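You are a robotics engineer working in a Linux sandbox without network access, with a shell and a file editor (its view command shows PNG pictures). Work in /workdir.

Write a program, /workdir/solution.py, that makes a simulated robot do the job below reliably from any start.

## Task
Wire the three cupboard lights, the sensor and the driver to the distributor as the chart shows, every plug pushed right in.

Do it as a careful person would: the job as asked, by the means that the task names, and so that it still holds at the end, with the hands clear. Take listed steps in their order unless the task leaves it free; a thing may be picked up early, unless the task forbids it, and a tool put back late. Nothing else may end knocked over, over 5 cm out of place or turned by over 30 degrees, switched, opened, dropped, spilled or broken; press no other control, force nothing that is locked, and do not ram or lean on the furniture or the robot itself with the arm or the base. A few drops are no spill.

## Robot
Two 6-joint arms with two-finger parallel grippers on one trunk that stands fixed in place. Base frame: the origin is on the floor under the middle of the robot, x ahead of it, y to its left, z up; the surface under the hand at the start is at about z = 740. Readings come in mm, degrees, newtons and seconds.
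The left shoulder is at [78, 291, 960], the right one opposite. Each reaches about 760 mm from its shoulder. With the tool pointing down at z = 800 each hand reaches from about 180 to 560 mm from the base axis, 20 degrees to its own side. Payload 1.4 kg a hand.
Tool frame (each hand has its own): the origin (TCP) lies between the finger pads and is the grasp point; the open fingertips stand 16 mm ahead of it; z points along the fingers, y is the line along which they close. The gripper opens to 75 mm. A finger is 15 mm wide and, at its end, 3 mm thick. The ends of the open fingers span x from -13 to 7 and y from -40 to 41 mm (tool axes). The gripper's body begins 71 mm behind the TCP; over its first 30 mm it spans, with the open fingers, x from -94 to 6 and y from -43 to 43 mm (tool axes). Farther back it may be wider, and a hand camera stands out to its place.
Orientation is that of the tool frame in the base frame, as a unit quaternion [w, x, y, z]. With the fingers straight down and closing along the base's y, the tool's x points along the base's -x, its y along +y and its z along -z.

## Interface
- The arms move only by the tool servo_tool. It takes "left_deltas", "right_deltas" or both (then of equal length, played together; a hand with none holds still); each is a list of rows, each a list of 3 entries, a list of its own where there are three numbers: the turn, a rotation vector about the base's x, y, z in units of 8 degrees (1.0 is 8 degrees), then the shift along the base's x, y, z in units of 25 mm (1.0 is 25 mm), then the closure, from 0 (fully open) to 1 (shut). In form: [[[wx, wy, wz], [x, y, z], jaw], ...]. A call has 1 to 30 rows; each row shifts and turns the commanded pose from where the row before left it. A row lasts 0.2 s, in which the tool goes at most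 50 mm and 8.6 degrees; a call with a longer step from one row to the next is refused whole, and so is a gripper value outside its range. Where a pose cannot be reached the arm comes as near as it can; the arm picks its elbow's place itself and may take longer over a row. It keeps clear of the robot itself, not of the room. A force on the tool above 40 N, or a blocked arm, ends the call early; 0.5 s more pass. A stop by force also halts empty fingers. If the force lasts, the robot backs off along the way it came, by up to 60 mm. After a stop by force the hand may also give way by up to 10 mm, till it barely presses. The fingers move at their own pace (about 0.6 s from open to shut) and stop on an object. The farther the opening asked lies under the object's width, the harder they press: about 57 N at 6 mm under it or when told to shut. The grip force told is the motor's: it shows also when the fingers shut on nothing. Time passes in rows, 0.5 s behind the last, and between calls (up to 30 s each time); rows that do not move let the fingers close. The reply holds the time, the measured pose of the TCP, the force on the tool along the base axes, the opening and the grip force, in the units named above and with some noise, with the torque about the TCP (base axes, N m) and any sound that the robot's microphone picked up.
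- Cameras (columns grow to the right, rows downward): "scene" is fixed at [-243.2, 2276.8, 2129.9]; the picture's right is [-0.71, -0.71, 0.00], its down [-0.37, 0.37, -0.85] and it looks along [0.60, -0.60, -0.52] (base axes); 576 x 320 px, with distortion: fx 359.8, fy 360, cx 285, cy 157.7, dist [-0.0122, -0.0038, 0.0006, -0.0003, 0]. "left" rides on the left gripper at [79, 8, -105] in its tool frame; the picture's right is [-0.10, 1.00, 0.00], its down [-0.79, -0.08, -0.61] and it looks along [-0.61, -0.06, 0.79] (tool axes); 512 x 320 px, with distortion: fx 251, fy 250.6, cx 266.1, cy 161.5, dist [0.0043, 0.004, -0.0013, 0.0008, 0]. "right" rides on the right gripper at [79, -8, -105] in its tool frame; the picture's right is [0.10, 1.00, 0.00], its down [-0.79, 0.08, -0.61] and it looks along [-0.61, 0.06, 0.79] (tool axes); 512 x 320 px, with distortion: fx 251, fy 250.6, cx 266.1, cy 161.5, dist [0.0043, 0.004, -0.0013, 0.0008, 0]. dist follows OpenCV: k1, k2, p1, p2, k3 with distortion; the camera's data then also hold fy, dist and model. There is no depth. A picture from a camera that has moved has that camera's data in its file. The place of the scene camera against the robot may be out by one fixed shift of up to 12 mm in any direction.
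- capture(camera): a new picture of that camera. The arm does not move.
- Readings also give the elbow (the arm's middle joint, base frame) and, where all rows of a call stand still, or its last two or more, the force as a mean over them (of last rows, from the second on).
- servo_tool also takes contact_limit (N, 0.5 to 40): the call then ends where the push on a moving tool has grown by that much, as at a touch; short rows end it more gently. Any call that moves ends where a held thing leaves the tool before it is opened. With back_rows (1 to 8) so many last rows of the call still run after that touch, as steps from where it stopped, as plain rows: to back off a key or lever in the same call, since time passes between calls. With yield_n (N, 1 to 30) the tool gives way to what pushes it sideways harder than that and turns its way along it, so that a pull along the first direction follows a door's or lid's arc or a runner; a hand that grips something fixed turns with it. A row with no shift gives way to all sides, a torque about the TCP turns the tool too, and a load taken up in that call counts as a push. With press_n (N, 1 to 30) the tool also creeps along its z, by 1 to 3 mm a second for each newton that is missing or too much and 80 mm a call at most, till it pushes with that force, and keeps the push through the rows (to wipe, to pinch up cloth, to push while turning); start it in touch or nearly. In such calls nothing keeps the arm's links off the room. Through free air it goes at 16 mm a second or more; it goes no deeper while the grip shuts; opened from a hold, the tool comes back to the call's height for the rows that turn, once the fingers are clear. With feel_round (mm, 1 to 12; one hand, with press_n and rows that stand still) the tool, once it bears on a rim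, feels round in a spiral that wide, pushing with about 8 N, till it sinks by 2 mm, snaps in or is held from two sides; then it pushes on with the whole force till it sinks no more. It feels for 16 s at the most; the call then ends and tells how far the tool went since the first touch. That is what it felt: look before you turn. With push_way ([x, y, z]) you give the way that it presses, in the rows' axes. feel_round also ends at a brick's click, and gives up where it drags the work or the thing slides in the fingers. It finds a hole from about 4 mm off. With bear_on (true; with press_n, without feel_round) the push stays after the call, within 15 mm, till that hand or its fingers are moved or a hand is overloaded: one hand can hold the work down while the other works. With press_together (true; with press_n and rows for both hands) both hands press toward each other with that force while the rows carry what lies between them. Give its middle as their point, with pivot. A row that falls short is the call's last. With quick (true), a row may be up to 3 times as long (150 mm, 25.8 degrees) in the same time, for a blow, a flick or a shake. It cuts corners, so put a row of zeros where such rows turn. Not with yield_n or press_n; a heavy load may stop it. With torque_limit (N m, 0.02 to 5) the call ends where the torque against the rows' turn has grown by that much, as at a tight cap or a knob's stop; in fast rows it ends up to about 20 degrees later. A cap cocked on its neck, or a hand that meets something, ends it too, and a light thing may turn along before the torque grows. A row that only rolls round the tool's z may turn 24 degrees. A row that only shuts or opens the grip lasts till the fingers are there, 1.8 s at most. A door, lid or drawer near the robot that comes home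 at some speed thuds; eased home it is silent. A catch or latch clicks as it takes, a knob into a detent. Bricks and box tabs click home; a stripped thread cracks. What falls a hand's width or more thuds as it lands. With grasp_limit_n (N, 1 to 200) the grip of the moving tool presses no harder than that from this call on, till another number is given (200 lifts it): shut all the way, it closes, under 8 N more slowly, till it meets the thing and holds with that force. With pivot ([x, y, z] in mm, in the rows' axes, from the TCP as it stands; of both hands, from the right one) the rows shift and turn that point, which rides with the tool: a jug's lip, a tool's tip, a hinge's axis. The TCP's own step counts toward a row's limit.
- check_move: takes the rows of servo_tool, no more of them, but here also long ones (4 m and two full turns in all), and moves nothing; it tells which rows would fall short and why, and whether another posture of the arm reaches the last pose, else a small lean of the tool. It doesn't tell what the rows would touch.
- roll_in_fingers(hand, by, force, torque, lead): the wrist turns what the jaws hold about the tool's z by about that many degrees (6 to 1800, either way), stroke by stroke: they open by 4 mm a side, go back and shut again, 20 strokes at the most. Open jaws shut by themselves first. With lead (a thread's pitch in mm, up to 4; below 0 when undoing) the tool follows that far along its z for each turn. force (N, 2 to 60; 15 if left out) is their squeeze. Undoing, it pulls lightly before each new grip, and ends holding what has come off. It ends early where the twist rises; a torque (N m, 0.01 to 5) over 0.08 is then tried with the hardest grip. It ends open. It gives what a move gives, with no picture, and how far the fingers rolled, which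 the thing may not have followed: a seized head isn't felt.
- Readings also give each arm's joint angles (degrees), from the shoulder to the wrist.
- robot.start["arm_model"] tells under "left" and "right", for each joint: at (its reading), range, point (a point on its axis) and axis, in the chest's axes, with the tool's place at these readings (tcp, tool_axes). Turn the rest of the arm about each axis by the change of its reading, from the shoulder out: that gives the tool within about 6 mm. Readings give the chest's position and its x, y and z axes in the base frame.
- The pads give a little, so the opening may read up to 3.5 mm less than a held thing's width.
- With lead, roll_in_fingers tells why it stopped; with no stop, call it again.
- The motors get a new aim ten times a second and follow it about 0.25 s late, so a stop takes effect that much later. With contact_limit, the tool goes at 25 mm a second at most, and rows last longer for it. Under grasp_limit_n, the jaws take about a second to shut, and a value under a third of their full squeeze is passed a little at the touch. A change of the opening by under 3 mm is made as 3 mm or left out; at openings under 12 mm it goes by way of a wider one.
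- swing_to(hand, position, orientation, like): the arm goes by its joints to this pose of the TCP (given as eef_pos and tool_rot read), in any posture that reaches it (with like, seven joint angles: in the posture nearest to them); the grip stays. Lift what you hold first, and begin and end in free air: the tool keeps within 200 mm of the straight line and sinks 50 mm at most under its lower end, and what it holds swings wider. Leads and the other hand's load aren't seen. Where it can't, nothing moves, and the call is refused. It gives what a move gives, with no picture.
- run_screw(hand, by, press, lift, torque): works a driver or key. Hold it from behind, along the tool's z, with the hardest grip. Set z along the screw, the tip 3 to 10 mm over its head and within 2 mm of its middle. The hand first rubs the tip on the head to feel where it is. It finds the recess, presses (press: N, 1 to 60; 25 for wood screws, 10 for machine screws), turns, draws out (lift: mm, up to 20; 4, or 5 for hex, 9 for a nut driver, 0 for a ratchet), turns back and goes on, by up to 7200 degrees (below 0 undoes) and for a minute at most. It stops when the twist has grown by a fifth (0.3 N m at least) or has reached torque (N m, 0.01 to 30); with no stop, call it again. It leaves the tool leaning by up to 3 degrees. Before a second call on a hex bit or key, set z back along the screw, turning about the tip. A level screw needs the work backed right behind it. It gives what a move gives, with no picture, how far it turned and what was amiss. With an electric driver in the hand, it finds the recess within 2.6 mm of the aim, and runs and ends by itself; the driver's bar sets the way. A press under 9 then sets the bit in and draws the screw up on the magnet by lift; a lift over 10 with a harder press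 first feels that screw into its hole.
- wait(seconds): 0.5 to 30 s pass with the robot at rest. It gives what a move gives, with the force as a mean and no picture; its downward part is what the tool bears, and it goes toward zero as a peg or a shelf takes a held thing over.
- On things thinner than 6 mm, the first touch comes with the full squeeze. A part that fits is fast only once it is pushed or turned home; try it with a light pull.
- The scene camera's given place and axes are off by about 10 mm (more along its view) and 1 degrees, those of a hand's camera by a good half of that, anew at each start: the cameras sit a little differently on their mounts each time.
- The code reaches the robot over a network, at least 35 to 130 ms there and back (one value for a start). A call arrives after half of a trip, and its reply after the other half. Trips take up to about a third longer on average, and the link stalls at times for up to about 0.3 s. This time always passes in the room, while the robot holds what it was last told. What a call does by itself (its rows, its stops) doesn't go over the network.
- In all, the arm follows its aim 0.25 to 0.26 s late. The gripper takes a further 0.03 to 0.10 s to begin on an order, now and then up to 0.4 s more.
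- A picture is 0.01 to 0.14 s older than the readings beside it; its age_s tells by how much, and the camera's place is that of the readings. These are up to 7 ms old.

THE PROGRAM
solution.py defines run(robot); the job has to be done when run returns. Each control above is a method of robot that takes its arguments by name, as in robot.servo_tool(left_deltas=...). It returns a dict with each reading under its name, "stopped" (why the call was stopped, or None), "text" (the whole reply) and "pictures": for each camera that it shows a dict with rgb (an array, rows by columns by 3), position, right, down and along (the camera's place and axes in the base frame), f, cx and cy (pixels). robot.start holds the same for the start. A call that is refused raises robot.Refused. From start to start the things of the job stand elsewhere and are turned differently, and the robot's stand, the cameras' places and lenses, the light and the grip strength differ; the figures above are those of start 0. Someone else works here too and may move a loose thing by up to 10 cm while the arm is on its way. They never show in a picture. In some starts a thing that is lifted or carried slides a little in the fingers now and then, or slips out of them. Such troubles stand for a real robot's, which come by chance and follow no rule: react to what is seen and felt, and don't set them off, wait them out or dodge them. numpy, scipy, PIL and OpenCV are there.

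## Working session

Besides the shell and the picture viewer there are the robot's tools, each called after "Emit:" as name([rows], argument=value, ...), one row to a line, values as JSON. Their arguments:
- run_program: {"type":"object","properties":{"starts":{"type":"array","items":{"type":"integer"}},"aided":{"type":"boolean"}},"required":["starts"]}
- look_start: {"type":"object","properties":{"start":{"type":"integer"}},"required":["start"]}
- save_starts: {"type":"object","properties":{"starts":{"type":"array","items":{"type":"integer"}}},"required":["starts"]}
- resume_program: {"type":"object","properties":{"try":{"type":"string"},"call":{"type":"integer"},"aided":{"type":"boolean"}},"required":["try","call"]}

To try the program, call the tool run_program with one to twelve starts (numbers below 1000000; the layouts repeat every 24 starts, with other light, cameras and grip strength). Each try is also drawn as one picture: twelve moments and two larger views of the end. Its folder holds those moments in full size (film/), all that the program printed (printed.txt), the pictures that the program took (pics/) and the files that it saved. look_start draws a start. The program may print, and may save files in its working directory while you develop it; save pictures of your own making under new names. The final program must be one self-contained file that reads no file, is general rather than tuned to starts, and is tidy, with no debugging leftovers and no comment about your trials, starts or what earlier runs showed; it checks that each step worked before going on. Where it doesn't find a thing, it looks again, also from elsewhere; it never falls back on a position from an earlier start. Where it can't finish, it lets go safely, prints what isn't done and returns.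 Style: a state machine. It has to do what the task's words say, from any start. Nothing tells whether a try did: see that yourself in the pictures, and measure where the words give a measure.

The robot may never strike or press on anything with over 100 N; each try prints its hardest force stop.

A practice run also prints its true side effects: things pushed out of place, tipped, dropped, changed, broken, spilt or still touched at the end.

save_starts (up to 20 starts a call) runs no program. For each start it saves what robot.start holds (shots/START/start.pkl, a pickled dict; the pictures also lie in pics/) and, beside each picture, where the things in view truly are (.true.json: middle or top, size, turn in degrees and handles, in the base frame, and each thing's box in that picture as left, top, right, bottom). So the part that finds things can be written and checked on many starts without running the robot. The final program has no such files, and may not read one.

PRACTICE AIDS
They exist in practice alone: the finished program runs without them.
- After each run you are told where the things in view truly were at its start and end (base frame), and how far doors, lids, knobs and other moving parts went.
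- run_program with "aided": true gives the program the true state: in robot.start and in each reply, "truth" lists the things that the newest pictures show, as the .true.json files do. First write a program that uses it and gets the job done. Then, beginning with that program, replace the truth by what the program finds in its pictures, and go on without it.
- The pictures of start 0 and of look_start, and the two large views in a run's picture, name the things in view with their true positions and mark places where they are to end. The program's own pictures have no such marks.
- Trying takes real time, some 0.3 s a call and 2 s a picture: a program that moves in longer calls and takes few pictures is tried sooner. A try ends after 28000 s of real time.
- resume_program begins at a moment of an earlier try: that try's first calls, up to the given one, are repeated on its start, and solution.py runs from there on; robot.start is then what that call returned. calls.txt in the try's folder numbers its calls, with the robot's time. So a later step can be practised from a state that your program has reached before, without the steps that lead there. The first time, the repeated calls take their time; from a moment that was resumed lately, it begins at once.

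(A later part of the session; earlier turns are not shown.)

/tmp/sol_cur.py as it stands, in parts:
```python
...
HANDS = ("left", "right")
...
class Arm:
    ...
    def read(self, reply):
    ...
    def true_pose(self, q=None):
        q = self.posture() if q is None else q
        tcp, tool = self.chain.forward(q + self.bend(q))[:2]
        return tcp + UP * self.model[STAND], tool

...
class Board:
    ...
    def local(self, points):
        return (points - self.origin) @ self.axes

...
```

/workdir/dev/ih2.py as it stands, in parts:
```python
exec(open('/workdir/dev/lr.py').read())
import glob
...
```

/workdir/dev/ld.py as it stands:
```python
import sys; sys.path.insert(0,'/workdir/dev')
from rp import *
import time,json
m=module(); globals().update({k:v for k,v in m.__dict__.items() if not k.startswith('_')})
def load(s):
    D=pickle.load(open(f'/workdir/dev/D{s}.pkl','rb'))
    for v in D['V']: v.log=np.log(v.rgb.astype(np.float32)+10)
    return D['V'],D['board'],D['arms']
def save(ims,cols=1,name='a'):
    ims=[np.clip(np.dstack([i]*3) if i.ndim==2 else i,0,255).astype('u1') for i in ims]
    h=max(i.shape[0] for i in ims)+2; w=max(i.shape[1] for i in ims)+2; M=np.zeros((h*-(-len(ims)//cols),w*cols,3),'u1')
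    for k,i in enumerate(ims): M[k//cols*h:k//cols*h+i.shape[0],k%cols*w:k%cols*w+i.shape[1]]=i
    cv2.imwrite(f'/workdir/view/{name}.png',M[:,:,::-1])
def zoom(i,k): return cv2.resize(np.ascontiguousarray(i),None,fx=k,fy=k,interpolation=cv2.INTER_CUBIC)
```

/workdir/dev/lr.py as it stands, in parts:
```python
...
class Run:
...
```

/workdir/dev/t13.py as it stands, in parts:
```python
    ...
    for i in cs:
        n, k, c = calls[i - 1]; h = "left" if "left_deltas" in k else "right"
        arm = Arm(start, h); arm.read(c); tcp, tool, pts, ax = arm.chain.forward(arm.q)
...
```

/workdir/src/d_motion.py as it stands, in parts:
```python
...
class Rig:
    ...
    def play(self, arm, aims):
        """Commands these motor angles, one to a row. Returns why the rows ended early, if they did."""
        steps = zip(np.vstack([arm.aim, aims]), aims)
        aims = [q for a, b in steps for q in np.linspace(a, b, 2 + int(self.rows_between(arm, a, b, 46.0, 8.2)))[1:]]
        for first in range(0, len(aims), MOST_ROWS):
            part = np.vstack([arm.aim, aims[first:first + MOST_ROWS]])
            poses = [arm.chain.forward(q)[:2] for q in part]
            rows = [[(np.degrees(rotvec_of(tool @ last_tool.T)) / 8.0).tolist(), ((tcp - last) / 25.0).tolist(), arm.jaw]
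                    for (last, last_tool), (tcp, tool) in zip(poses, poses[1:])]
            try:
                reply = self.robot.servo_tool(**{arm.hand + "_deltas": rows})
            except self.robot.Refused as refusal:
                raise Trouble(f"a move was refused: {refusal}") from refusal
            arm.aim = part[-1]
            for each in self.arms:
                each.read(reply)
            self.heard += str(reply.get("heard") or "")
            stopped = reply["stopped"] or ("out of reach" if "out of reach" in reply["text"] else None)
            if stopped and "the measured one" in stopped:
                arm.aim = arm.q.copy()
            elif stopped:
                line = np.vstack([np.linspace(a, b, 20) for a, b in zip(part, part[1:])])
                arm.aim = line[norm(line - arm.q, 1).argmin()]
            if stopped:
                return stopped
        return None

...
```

View /workdir/view/b.png

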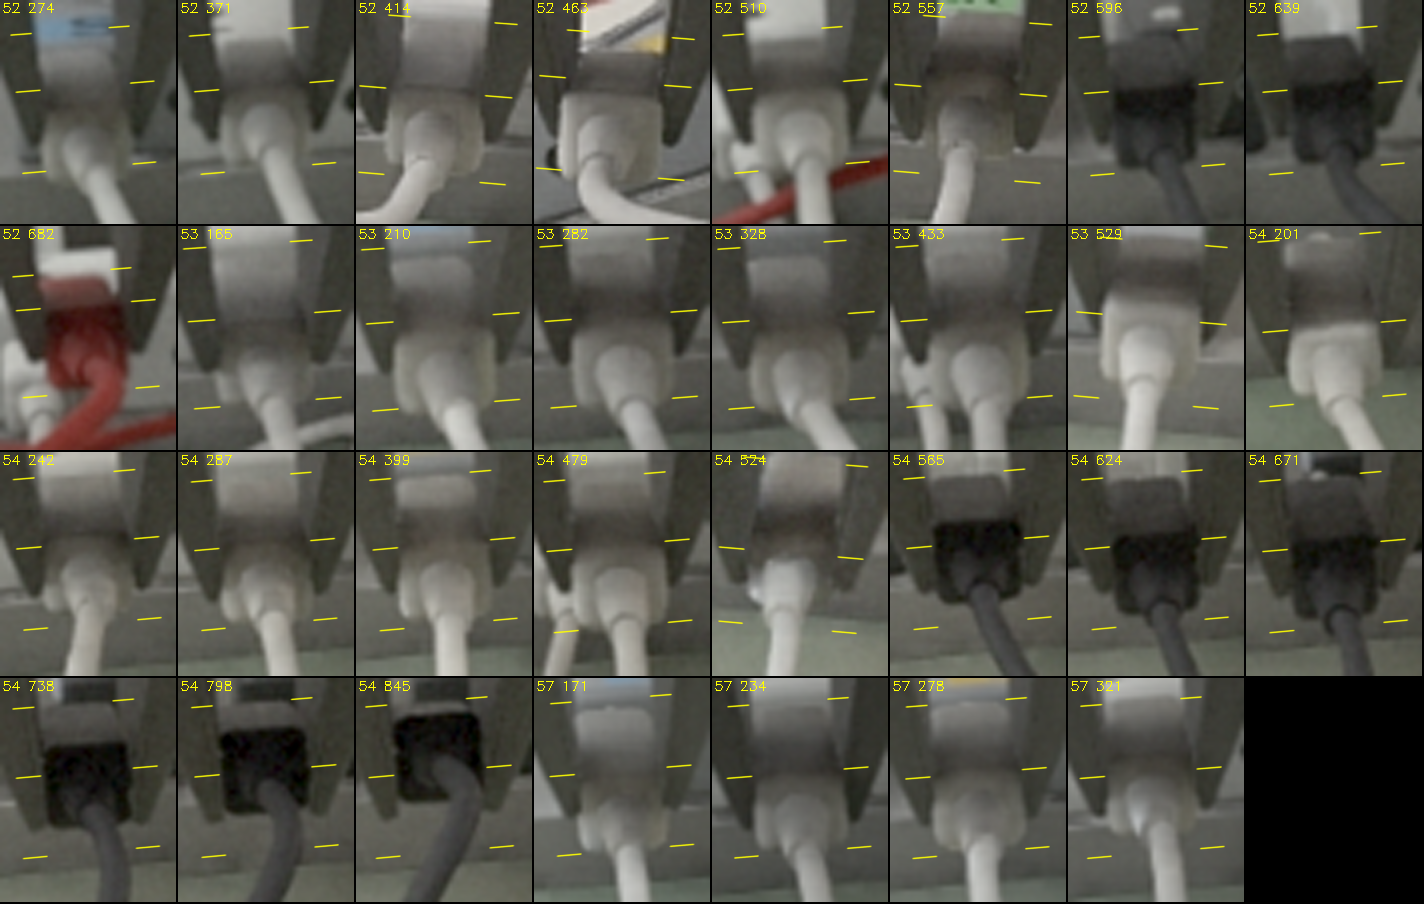

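```bash
cd /workdir && awk -F'[][ ]' '$2>=679 && $2<=700' runs/017_start54/log.txt | cut -c1-110 | head -40; cat > dev/t16.py <<'E'
exec(open('/workdir/dev/lr.py').read())
R=Run(sys.argv[1]); a,b=int(sys.argv[2]),int(sys.argv[3])
for i in range(a,b+1):
    n,k,c=R.calls[i-1]
    if n!='servo_tool': continue
    h='left' if 'left_deltas' in k else 'right'; arm=R.arms[HANDS.index(h)]; arm.read(c); arm.aim=arm.q
    rows=k[h+'_deltas']; print(i,len(rows),'cmd',(25*np.sum([r[1] for r in rows],0)).round(1),(8*np.sum([r[0] for r in rows],0)).round(1),'tcp',R.board.local(arm.true_pose()[0]).round(1),'F',arm.force)
E
python3 dev/t16.py 017_start54 678 697
```

```text
[679 992s]    settle 6 [ 0.9 -0.3 -0.4  0.1 -0.  -0.2]
[679 992s] probe (0.0, 0.0)
[680 995s]   fed [13.84  0.83 -0.9 ] [-7.8  0.3  5.6]
[681 996s]   push 4.0 [13.95  0.53 -1.47] [-8.3  0.3 10.9] 
[682 998s]   push 7.0 [14.52 -0.73 -1.07] [-12.2   1.4   8. ] 
[683 999s]   push 10.0 [14.53 -1.2  -0.73] [-17.7   2.1   9.2] 
[684 1001s]   push 13.0 [14.44 -1.31 -0.66] [-16.4   1.8   8.6] 
[685 1002s]   eased [12.99  2.13 -1.43] [-7.2  0.8  8.7] 12.0
[686 1004s]    settle 0 [-2.1 -1.4 -1.8 -0.1  0.2  0.1]
[687 1004s]    settle 1 [-1.9 -1.8 -1.2  0.   0.2 -0.2]
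[688 1006s]    settle 2 [-1.9 -2.2 -1.1  0.1  0.2 -0.2]
[689 1006s]    settle 3 [-1.9 -1.8 -1.1  0.   0.2 -0.1]
[690 1007s]    settle 4 [-1.9 -2.1 -1.2  0.   0.2  0. ]
[691 1008s]    settle 5 [-1.9 -2.  -0.8  0.   0.1  0. ]
[692 1009s]    settle 6 [-1.7 -1.4 -0.8  0.1  0.1  0. ]
[693 1010s]    settle 7 [-1.8 -2.7 -0.6  0.2  0.   0. ]
[694 1011s]    settle 8 [-1.7 -1.9 -0.6  0.3  0.   0. ]
[694 1011s] probe (0.0, -2.5)
[695 1014s]   fed [13.36  0.84  0.85] [-14.4   1.9  11.7]
[696 1015s]   push 4.0 [13.43 -0.03  0.47] [-12.5   0.9  15.2] 
[697 1016s]   push 7.0 [13.93 -0.84  0.84] [-17.2   2.4  15.9] 
[698 1018s]   push 10.0 [13.95 -1.51  1.3 ] [-23.9   3.4  16.4] 
[699 1020s]   push 13.0 [13.9  -1.54  1.08] [-25.1   3.1  17.1] 
[700 1021s]   eased [12.75  0.96  0.63] [-8.   1.8 13.3] 12.0
678 2 cmd [ 0.8 -0.4  0.3] [-0.2 -0.2  0.2] tcp [-42.1 140.  783.7] F [-1.9  1.1  0.7]
679 2 cmd [-2.6 -2.1 -0.7] [-0.9  0.7  0.4] tcp [-42.4 138.9 784. ] F [-2.1  0.3 -0.2]
680 12 cmd [18.2  1.9 -1.5] [ 0.5  0.5 -1.1] tcp [-35.8 140.8 784.5] F [-7.8  0.3  5.6]
681 6 cmd [31.1 -6.6 18.2] [ -2.1 -10.4   1.5] tcp [-35.1 140.5 783.6] F [-8.3  0.3 10.9]
682 3 cmd [23.3 -3.3 14.7] [-1.1 -5.3  0.8] tcp [-34.5 139.7 783.8] F [-12.2   1.4   8. ]
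683 3 cmd [21.8 -3.6 17.5] [-1.1 -5.2  0.9] tcp [-33.5 139.3 784.1] F [-17.7   2.1   9.2]
684 8 cmd [ 1.  -0.4  0.4] [0. 0. 0.] tcp [-33.4 139.1 784. ] F [-16.4   1.8   8.6]
685 4 cmd [-75.2  10.  -49.6] [ 3.6 17.5 -2.7] tcp [-36.2 140.5 783. ] F [-7.2  0.8  8.7]
686 4 cmd [-7.2 -1.5  0.7] [-0.6 -0.4 -0.1] tcp [-37.1 138.7 782.6] F [-2.7  0.4  4. ]
687 2 cmd [-1.6  0.1 -1.9] [-0.2  1.   0.3] tcp [-37.4 138.7 782.3] F [-5.2  1.4  4.4]
688 2 cmd [-1.7  0.3 -0.6] [ 0.2  0.5 -1. ] tcp [-37.4 139.  782.3] F [-4.1  0.7  4.6]
689 2 cmd [-1.6 -0.3 -0.4] [-0.2  0.5 -0.4] tcp [-37.4 139.1 782.3] F [-2.4  1.2  3.4]
690 2 cmd [-1.6 -0.5 -0.4] [-0.2  0.4 -0.3] tcp [-37.5 139.2 782.4] F [-1.2  0.2  3.6]
691 2 cmd [-1.7 -0.7 -0.4] [-0.4  0.5  0.1] tcp [-37.4 139.3 782.2] F [-3.8  1.6  2.8]
692 2 cmd [-1.5 -0.6 -0.4] [-0.3  0.4 -0.2] tcp [-37.7 138.9 782.3] F [-3.6  1.7  3.7]
693 2 cmd [-0.8 -0.3 -0. ] [-0.2  0.3 -0.1] tcp [-37.6 139.3 782.3] F [-3.6  2.6  4.8]
694 2 cmd [-1.   0.1 -0.2] [-0.3  0.4 -0.3] tcp [-37.6 139.3 782.3] F [-2.3  0.   5.6]
695 9 cmd [29.7  7.6 -1.1] [ 2.8 -2.9  2.1] tcp [-35.3 141.  783.6] F [-14.4   1.9  11.7]
696 6 cmd [30.4 -8.8 18.3] [ -2.8 -10.    1. ] tcp [-34.5 140.1 783.1] F [-12.5   0.9  15.2]
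697 3 cmd [23.3 -3.8 14.9] [-1.1 -5.3  0.8] tcp [-33.8 139.6 783.4] F [-17.2   2.4  15.9]
```

```bash
cd /workdir && ls && wc -l src/*.py dev/hooks.py
```

```text
dev
old
pics
runs
shots
solution.py
src
start0
view
   213 src/a_geometry.py
   150 src/b_arm.py
   194 src/c_calibration.py
   168 src/d_motion.py
   145 src/e_board.py
    73 src/f_chart.py
   220 src/g_leads.py
   204 src/h_plans.py
   107 src/i_wiring.py
   367 src/z_job.py
    73 dev/hooks.py
  1914 total
```

```bash
cd /workdir && cat src/a_geometry.py src/b_arm.py
```

```text
"""Wires three cupboard lights, a sensor and a driver to a distributor, as the chart behind them shows."""

import collections
import enum
import functools
import itertools
import math

import cv2
import numpy as np
from scipy import ndimage, optimize, sparse
from scipy.sparse import csgraph

# ----------------------------------------------------------------------------------------------------------------
# Geometry and pictures (mm; angles in degrees unless they are rotation vectors)
# ----------------------------------------------------------------------------------------------------------------

TABLE = 740.0
UP = np.array([0.0, 0.0, 1.0])
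HANDS = ("left", "right")


def vec(*parts):
    return np.hstack(parts).astype(float)


def norm(v, axis=None):
    return np.linalg.norm(v, axis=axis)


def wrap(angle):
    return (angle + 180.0) % 360.0 - 180.0


def heading_of(v):
    return math.degrees(math.atan2(v[1], v[0]))


def level(heading):
    """The level unit vector with that heading."""
    return np.array([math.cos(math.radians(heading)), math.sin(math.radians(heading)), 0.0])


def skew(v):
    v = np.asarray(v, float)
    m = np.zeros(v.shape[:-1] + (3, 3))
    m[..., 0, 1], m[..., 0, 2], m[..., 1, 2] = -v[..., 2], v[..., 1], -v[..., 0]
    return m - np.swapaxes(m, -1, -2)


def turn(rotvec):
    return cv2.Rodrigues(np.asarray(rotvec, float))[0]


def rotvec_of(rot):
    sine = 0.5 * np.array([rot[2, 1] - rot[1, 2], rot[0, 2] - rot[2, 0], rot[1, 0] - rot[0, 1]])
    if np.trace(rot) > 2.9:
        return sine * (1.0 + sine @ sine / 6.0)
    return cv2.Rodrigues(rot)[0].ravel()


def nearest_rotation(m):
    u, _, vt = np.linalg.svd(np.asarray(m, float))
    return u @ vt


def from_quaternion(q):
    q = np.asarray(q, float) / norm(q)
    k = skew(q[1:])
    return np.eye(3) + 2.0 * q[0] * k + 2.0 * k @ k


def frame(heading, pitch=0.0, roll=0.0):
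    """Axes of a thing that points along heading, its nose raised by pitch, its top leaning to the right by roll."""
    heading, pitch, roll = np.radians([heading, pitch, roll])
    return turn([0, 0, heading]) @ turn([0, -pitch, 0]) @ turn([roll, 0, 0])


def tool_axes(heading, tilt=0.0, roll=0.0):
    """The tool's axes with the camera behind it and the fingers slanting forward from straight down by tilt."""
    return frame(heading, 0.0, roll) @ frame(0.0, tilt) @ np.diag([-1.0, 1.0, -1.0])


def blur(image, sigma):
    return cv2.GaussianBlur(image, (0, 0), sigma)


def masked_blur(image, weight, sigma):
    total = blur(weight, sigma) + 1e-4
    if image.ndim == 3:
        weight, total = weight[..., None], total[..., None]
    return blur(image * weight, sigma) / total


def disc(radius):
    return cv2.getStructuringElement(cv2.MORPH_ELLIPSE, (2 * radius + 1, 2 * radius + 1))


def grow(mask, radius):
    return cv2.dilate(mask.astype(np.uint8), disc(radius)) > 0


def shrink(mask, radius):
    return cv2.erode(mask.astype(np.uint8), disc(radius)) > 0


def lookup(image, u, v):
    """Bilinear samples of an image at any number of places."""
    shape, count = np.shape(u), np.size(u)
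    padded = np.zeros((2, -(-count // 1024) * 1024), np.float32)
    padded[0, :count], padded[1, :count] = np.ravel(u), np.ravel(v)
    values = cv2.remap(image, *padded.reshape(2, -1, 1024), cv2.INTER_LINEAR, borderMode=cv2.BORDER_REPLICATE)
    return values.reshape((-1,) + image.shape[2:])[:count].reshape(shape + image.shape[2:])


class Grid:
    """A raster on a plane: cell [row, column] lies at origin + step * (row * down + column * right)."""

    def __init__(self, origin, down, right, shape, step=1.0):
        self.origin, self.down, self.right = vec(origin), vec(down), vec(right)
        self.shape, self.step = shape, step

    def place(self, row, column):
        return self.origin + self.step * (np.multiply.outer(row, self.down) + np.multiply.outer(column, self.right))

    def points(self):
        return self.place(*np.indices(self.shape))

    def cell(self, points):
        offset = (points - self.origin) / self.step
        return offset @ self.down, offset @ self.right


# The finger as (z, front x, thickness) in the tool frame, from its end to the gripper's body.
FINGER = ((16.0, -5.5, 2.5), (-12.0, -31.0, 7.5), (-36.0, -53.0, 16.0), (-52.0, -80.0, 22.0), (-62.0, -94.0, 22.0))
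FINGER_BACK = 6.5
FINGERTIP = np.array([FINGER_BACK, 0.0, FINGER[0][0]])


def finger_slices(gap):
    """The corners of the convex pieces of both fingers and of the gripper's body, in the tool frame."""
    pieces = [np.array([(x, side * (gap / 2 + y), z) for z, front, thick in pair
                        for x in (front, FINGER_BACK) for y in (0.0, thick)])
              for side in (-1, 1) for pair in zip(FINGER, FINGER[1:])]
    half = max(45.0, gap / 2 + 22.0)
    return pieces + [np.array(list(itertools.product((-94.0, 7.0), (-half, half), (-57.0, -80.0))))]


class View:
    """A picture of a hand's camera with the arm's posture and the best estimate of where the camera was."""

    def __init__(self, picture, arm):
        self.arm, self.gap, self.posture = arm, arm.gap, arm.posture()
        self.rgb = np.ascontiguousarray(picture["rgb"])
        self.log = np.log(self.rgb.astype(np.float32) + 10.0)
        self.lens = np.array([[picture["f"], 0, picture["cx"]], [0, picture.get("fy", picture["f"]), picture["cy"]],
                              [0, 0, 1.0]])
        self.dist = vec(picture.get("dist", np.zeros(5)))
        self.slack = np.zeros(6)
        self.update()

    def update(self):
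        """Places the tool and the camera by the arm's model and this picture's own correction."""
        tcp, axes = self.arm.true_pose(self.posture)
        eye, lens_axes = self.arm.camera()
        spin = turn(self.slack[3:])
        self.tool = spin @ axes
        self.eye, self.axes = tcp + axes @ eye + self.slack[:3], self.tool @ lens_axes
        self.tcp = self.eye - self.tool @ eye
        self._open = None

    def project(self, points):
        local = (points - self.eye) @ self.axes
        depth = np.maximum(local[..., 2], 1.0)
        x, y = np.clip(local[..., 0] / depth, -3, 3), np.clip(local[..., 1] / depth, -3, 3)
        k1, k2, p1, p2, k3 = self.dist
        r2 = np.minimum(x * x + y * y, 2.0)
        radial = 1 + r2 * (k1 + r2 * (k2 + r2 * k3))
        u = self.lens[0, 0] * (x * radial + 2 * p1 * x * y + p2 * (r2 + 2 * x * x)) + self.lens[0, 2]
        v = self.lens[1, 1] * (y * radial + p1 * (r2 + 2 * y * y) + 2 * p2 * x * y) + self.lens[1, 2]
        return np.where(local[..., 2] > 1.0, u, -1e3), v

    def undistort(self, pixels):
        return cv2.undistortPoints(np.reshape(pixels, (-1, 1, 2)).astype(float), self.lens, self.dist).reshape(-1, 2)

    def on_plane(self, pixels, point, normal=UP):
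        """Where the rays through these pixels meet a plane."""
        flat = self.undistort(pixels)
        rays = np.c_[flat, np.ones(len(flat))] @ self.axes.T
        return self.eye + rays * (((point - self.eye) @ normal) / (rays @ normal))[:, None]

    def hand_mask(self):
        mask = np.zeros(self.rgb.shape[:2], np.uint8)
        for piece in finger_slices(self.gap):
            corners = np.column_stack(self.project(self.tcp + piece @ self.tool.T))
            cv2.fillConvexPoly(mask, cv2.convexHull(np.round(corners * 8).astype(np.int32)), 1, shift=3)
        return mask

    def open_mask(self):
        """1 where the picture shows the room and 0 on the hand itself and at the rim."""
        if self._open is None:
            self._open = (~grow(self.hand_mask(), self.arm.hand_margin)).astype(np.float32)
            self._open[[0, -1]] = self._open[:, [0, 1, -1]] = 0.0
        return self._open

    def sample(self, points, image=None):
        """The colours (logarithmic, unless another image is given) at these points and whether they are in view."""
        u, v = self.project(points)
        return lookup(self.log if image is None else image, u, v), lookup(self.open_mask(), u, v) > 0.99


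def greenness(log_rgb):
    return log_rgb[..., 1] - 0.5 * (log_rgb[..., 0] + log_rgb[..., 2])
# ----------------------------------------------------------------------------------------------------------------
# The arm: kinematics, a model of how the hand truly lies, and motion
# ----------------------------------------------------------------------------------------------------------------

JOINTS = [0, 1, 3, 4, 5, 6]
# The model's unknowns: joint offsets, sag under gravity, turn and distance of the camera, height of the stand.
OFFSET, SAG, CAMERA_TURN, CAMERA_RANGE, STAND = slice(0, 6), slice(6, 10), slice(10, 13), 13, 14
MODEL_MEAN = vec(0.0, -0.7, 0.3, np.zeros(3), 0.3, 0.1, 2.0, 3.5, np.zeros(3), 1.7, 1.3)
MODEL_SPREAD = vec(0.8, 0.6, 0.6, 2.0, 2.0, 2.0, 0.1, 0.15, 0.4, 1.0, [0.4] * 3, 1.0, 1.0)
GEAR_PLAY = vec(0.18, 0.07, 0.0, 0.0, 0.05, 0.04)
SHOULDER_ROOM, FULL_GAP = 190.0, 75.0


class Chain:
    """The kinematics of one arm, as its motors read it."""

    def __init__(self, start, hand):
        model = start["arm_model"][hand]
        chest, axes = vec(start["chest position"]), nearest_rotation(np.transpose(start["chest axes"]))
        self.at, self.range = vec(model["at"])[JOINTS], np.array(model["range"], float)[JOINTS]
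        self.points = np.array(model["point"], float)[JOINTS] @ axes.T + chest
        self.axes = np.array(model["axis"], float)[JOINTS] @ axes.T
        self.axes /= norm(self.axes, 1)[:, None]
        self.tcp = axes @ vec(model["tcp"]) + chest
        self.tool = axes @ nearest_rotation(np.transpose(model["tool_axes"]))

    def forward(self, q):
        """The tool's place and axes, and a point on each joint's axis with that axis."""
        rot, shift = np.eye(3), np.zeros(3)
        points, axes = np.empty((6, 3)), np.empty((6, 3))
        for j, angle in enumerate(np.radians(q - self.at)):
            points[j], axes[j] = rot @ self.points[j] + shift, rot @ self.axes[j]
            rot = rot @ turn(self.axes[j] * angle)
            shift = points[j] - rot @ self.points[j]
        return rot @ self.tcp + shift, rot @ self.tool, points, axes

    def guess(self, tcp, tool):
        """The first posture, swung toward this place and with the hand turned to these axes."""
        swing = wrap(heading_of(tcp - self.points[0]) - heading_of(self.tcp - self.points[0]))
        spin = heading_of(tool[:, 1]) - heading_of(self.tool[:, 1]) - swing
        return wrap(self.at + vec(swing, np.zeros(4), spin) * self.axes[:, 2])

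    def inverse(self, tcp, tool, guess=None):
        """The joint angles nearest to guess for this pose, and by how much they miss it."""
        q, miss = self.guess(tcp, tool) if guess is None else vec(guess), np.inf
        for _ in range(40):
            at, rot, points, axes = self.forward(q)
            error = vec(tcp - at, 200.0 * rotvec_of(tool @ rot.T))
            miss, before = norm(error), miss
            if miss < 0.02 or abs(before - miss) < 0.002 * miss:
                break
            jacobian = np.vstack([np.einsum("jab,jb->aj", skew(axes), at - points), 200.0 * axes.T])
            step = np.degrees(jacobian.T @ np.linalg.solve(jacobian @ jacobian.T + 25.0 * np.eye(6), error))
            q = np.clip(q + step * min(1.0, 20.0 / np.abs(step).max()), self.range[:, 0], self.range[:, 1])
        return q, miss

    def room(self, tcp, tool):
        """How many degrees the joints have to spare in this pose; less than 0 where it is out of reach."""
        q, miss = self.inverse(tcp, tool)
        shoulder, wrist = self.forward(q)[2][[0, 5]]
        if miss > 0.5 or min(norm((tcp - shoulder)[:2]), norm((wrist - shoulder)[:2])) < SHOULDER_ROOM:
            return -1.0
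        return min((q - self.range[:, 0] - [0, 0, 20, 0, 0, 0]).min(), (self.range[:, 1] - q).min())

    def load(self, q):
        """The torque of gravity on each joint, in units of the hand's weight at 300 mm."""
        tcp, tool, points, axes = self.forward(q)
        masses = ((1, (points[1] + points[2]) / 2, 1.0), (2, (points[2] + points[3]) / 2, 0.8), (3, points[3], 0.4),
                  (5, tcp + tool @ [-15.0, 0.0, -110.0], 1.0))
        torque = np.zeros(6)
        for last, centre, mass in masses:
            arm = centre - points[:last + 1]
            torque[:last + 1] += mass * (axes[:last + 1, 1] * arm[:, 0] - axes[:last + 1, 0] * arm[:, 1])
        return torque / 300.0


class Arm:
    """What is known about one arm: its readings, the pose last commanded and the model of its errors."""

    def __init__(self, start, hand):
        self.hand, self.side = hand, 1.0 if hand == "left" else -1.0
        self.chain = Chain(start, hand)
        self.model = MODEL_MEAN.copy()
        self.aim = None
        self.read(start)
        self.aim = self.q.copy()
        self.jaw = 0.0
        picture = start["pictures"][hand]
        tcp, tool = self.chain.forward(self.q)[:2]
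        self.lens_axes = nearest_rotation(tool.T @ np.transpose([picture[k] for k in ("right", "down", "along")]))
        self.eye = self.told_eye = tool.T @ (vec(picture["position"]) - tcp)
        self.hand_margin = 22

    def read(self, reply):
        joints = vec(reply[self.hand + "_joint angles"])[JOINTS]
        tcp, tool = vec(reply[self.hand + "_eef_pos"]), from_quaternion(reply[self.hand + "_tool_rot"])
        at, rot, points, axes = self.chain.forward(joints)
        jacobian = np.vstack([np.einsum("jab,jb->aj", skew(axes), at - points) / 0.15, axes.T / 0.0012])
        error = vec((tcp - at) / 0.15, rotvec_of(tool @ rot.T) / 0.0012)
        self.q = joints + np.degrees(np.linalg.solve(jacobian.T @ jacobian + np.eye(6) / 0.0008 ** 2,
                                                     jacobian.T @ error))
        self.gap, self.force = float(reply[self.hand + "_finger_gap"]), vec(reply[self.hand + "_ft_force"])

    def read_picture(self, picture):
        """Takes the posture from the camera's place, since the arm creeps on for a moment after a move."""
        tool = nearest_rotation(np.transpose([picture[k] for k in ("right", "down", "along")])) @ self.lens_axes.T
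        self.q = self.chain.inverse(vec(picture["position"]) - tool @ self.told_eye, tool, self.q)[0]

    def set_gap(self, gap):
        """Sets the opening that the fingers take in the next move."""
        self.jaw = float(np.clip(1.0 - gap / FULL_GAP, 0.0, 1.0))

    def posture(self):
        return self.q - GEAR_PLAY * np.tanh(4.0 * (self.aim - self.q))

    def bend(self, q):
        """How far the links stand from the angles that their motors read."""
        return self.model[OFFSET] + vec(0.0, self.model[SAG], 0.0) * self.chain.load(q)

    def true_pose(self, q=None):
        q = self.posture() if q is None else q
        tcp, tool = self.chain.forward(q + self.bend(q))[:2]
        return tcp + UP * self.model[STAND], tool

    def solve(self, tcp, tool, guess=None):
        """The motor angles that truly give this pose, and by how much they miss it."""
        links, miss = self.chain.inverse(tcp - UP * self.model[STAND], tool, guess)
        return links - self.bend(links - self.bend(links)), miss

    def room(self, tcp, tool):
        """The degrees that the motors have to spare in this pose, given how far they read from the links."""
        return self.chain.room(tcp, tool) - 0.7 * np.abs(self.model[OFFSET]).max()

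    def camera(self):
        """The camera's place and axes in the tool frame; it is turned about the fingertips, which it sees."""
        spin, lever = turn(np.radians(self.model[CAMERA_TURN])), self.eye - FINGERTIP
        return FINGERTIP + spin @ lever * (1.0 + self.model[CAMERA_RANGE] / norm(lever)), spin @ self.lens_axes

    def camera_jacobian(self, view):
        """How the camera shifts (mm) and turns (radians) with each unknown of the model."""
        points, axes = self.chain.forward(view.posture + self.bend(view.posture))[2:]
        unit = math.radians(1.0)
        jacobian = np.zeros((6, len(self.model)))
        jacobian[:, OFFSET] = unit * np.hstack([np.cross(axes, view.eye - points), axes]).T
        jacobian[:, SAG] = jacobian[:, 1:5] * self.chain.load(view.posture)[1:5]
        lever = view.eye - view.tcp - view.tool @ FINGERTIP
        jacobian[:, CAMERA_TURN] = unit * np.hstack([np.cross(view.tool.T, lever), view.tool.T]).T
        jacobian[:3, CAMERA_RANGE] = lever / norm(lever)
        jacobian[2, STAND] = 1.0
        return jacobian
```

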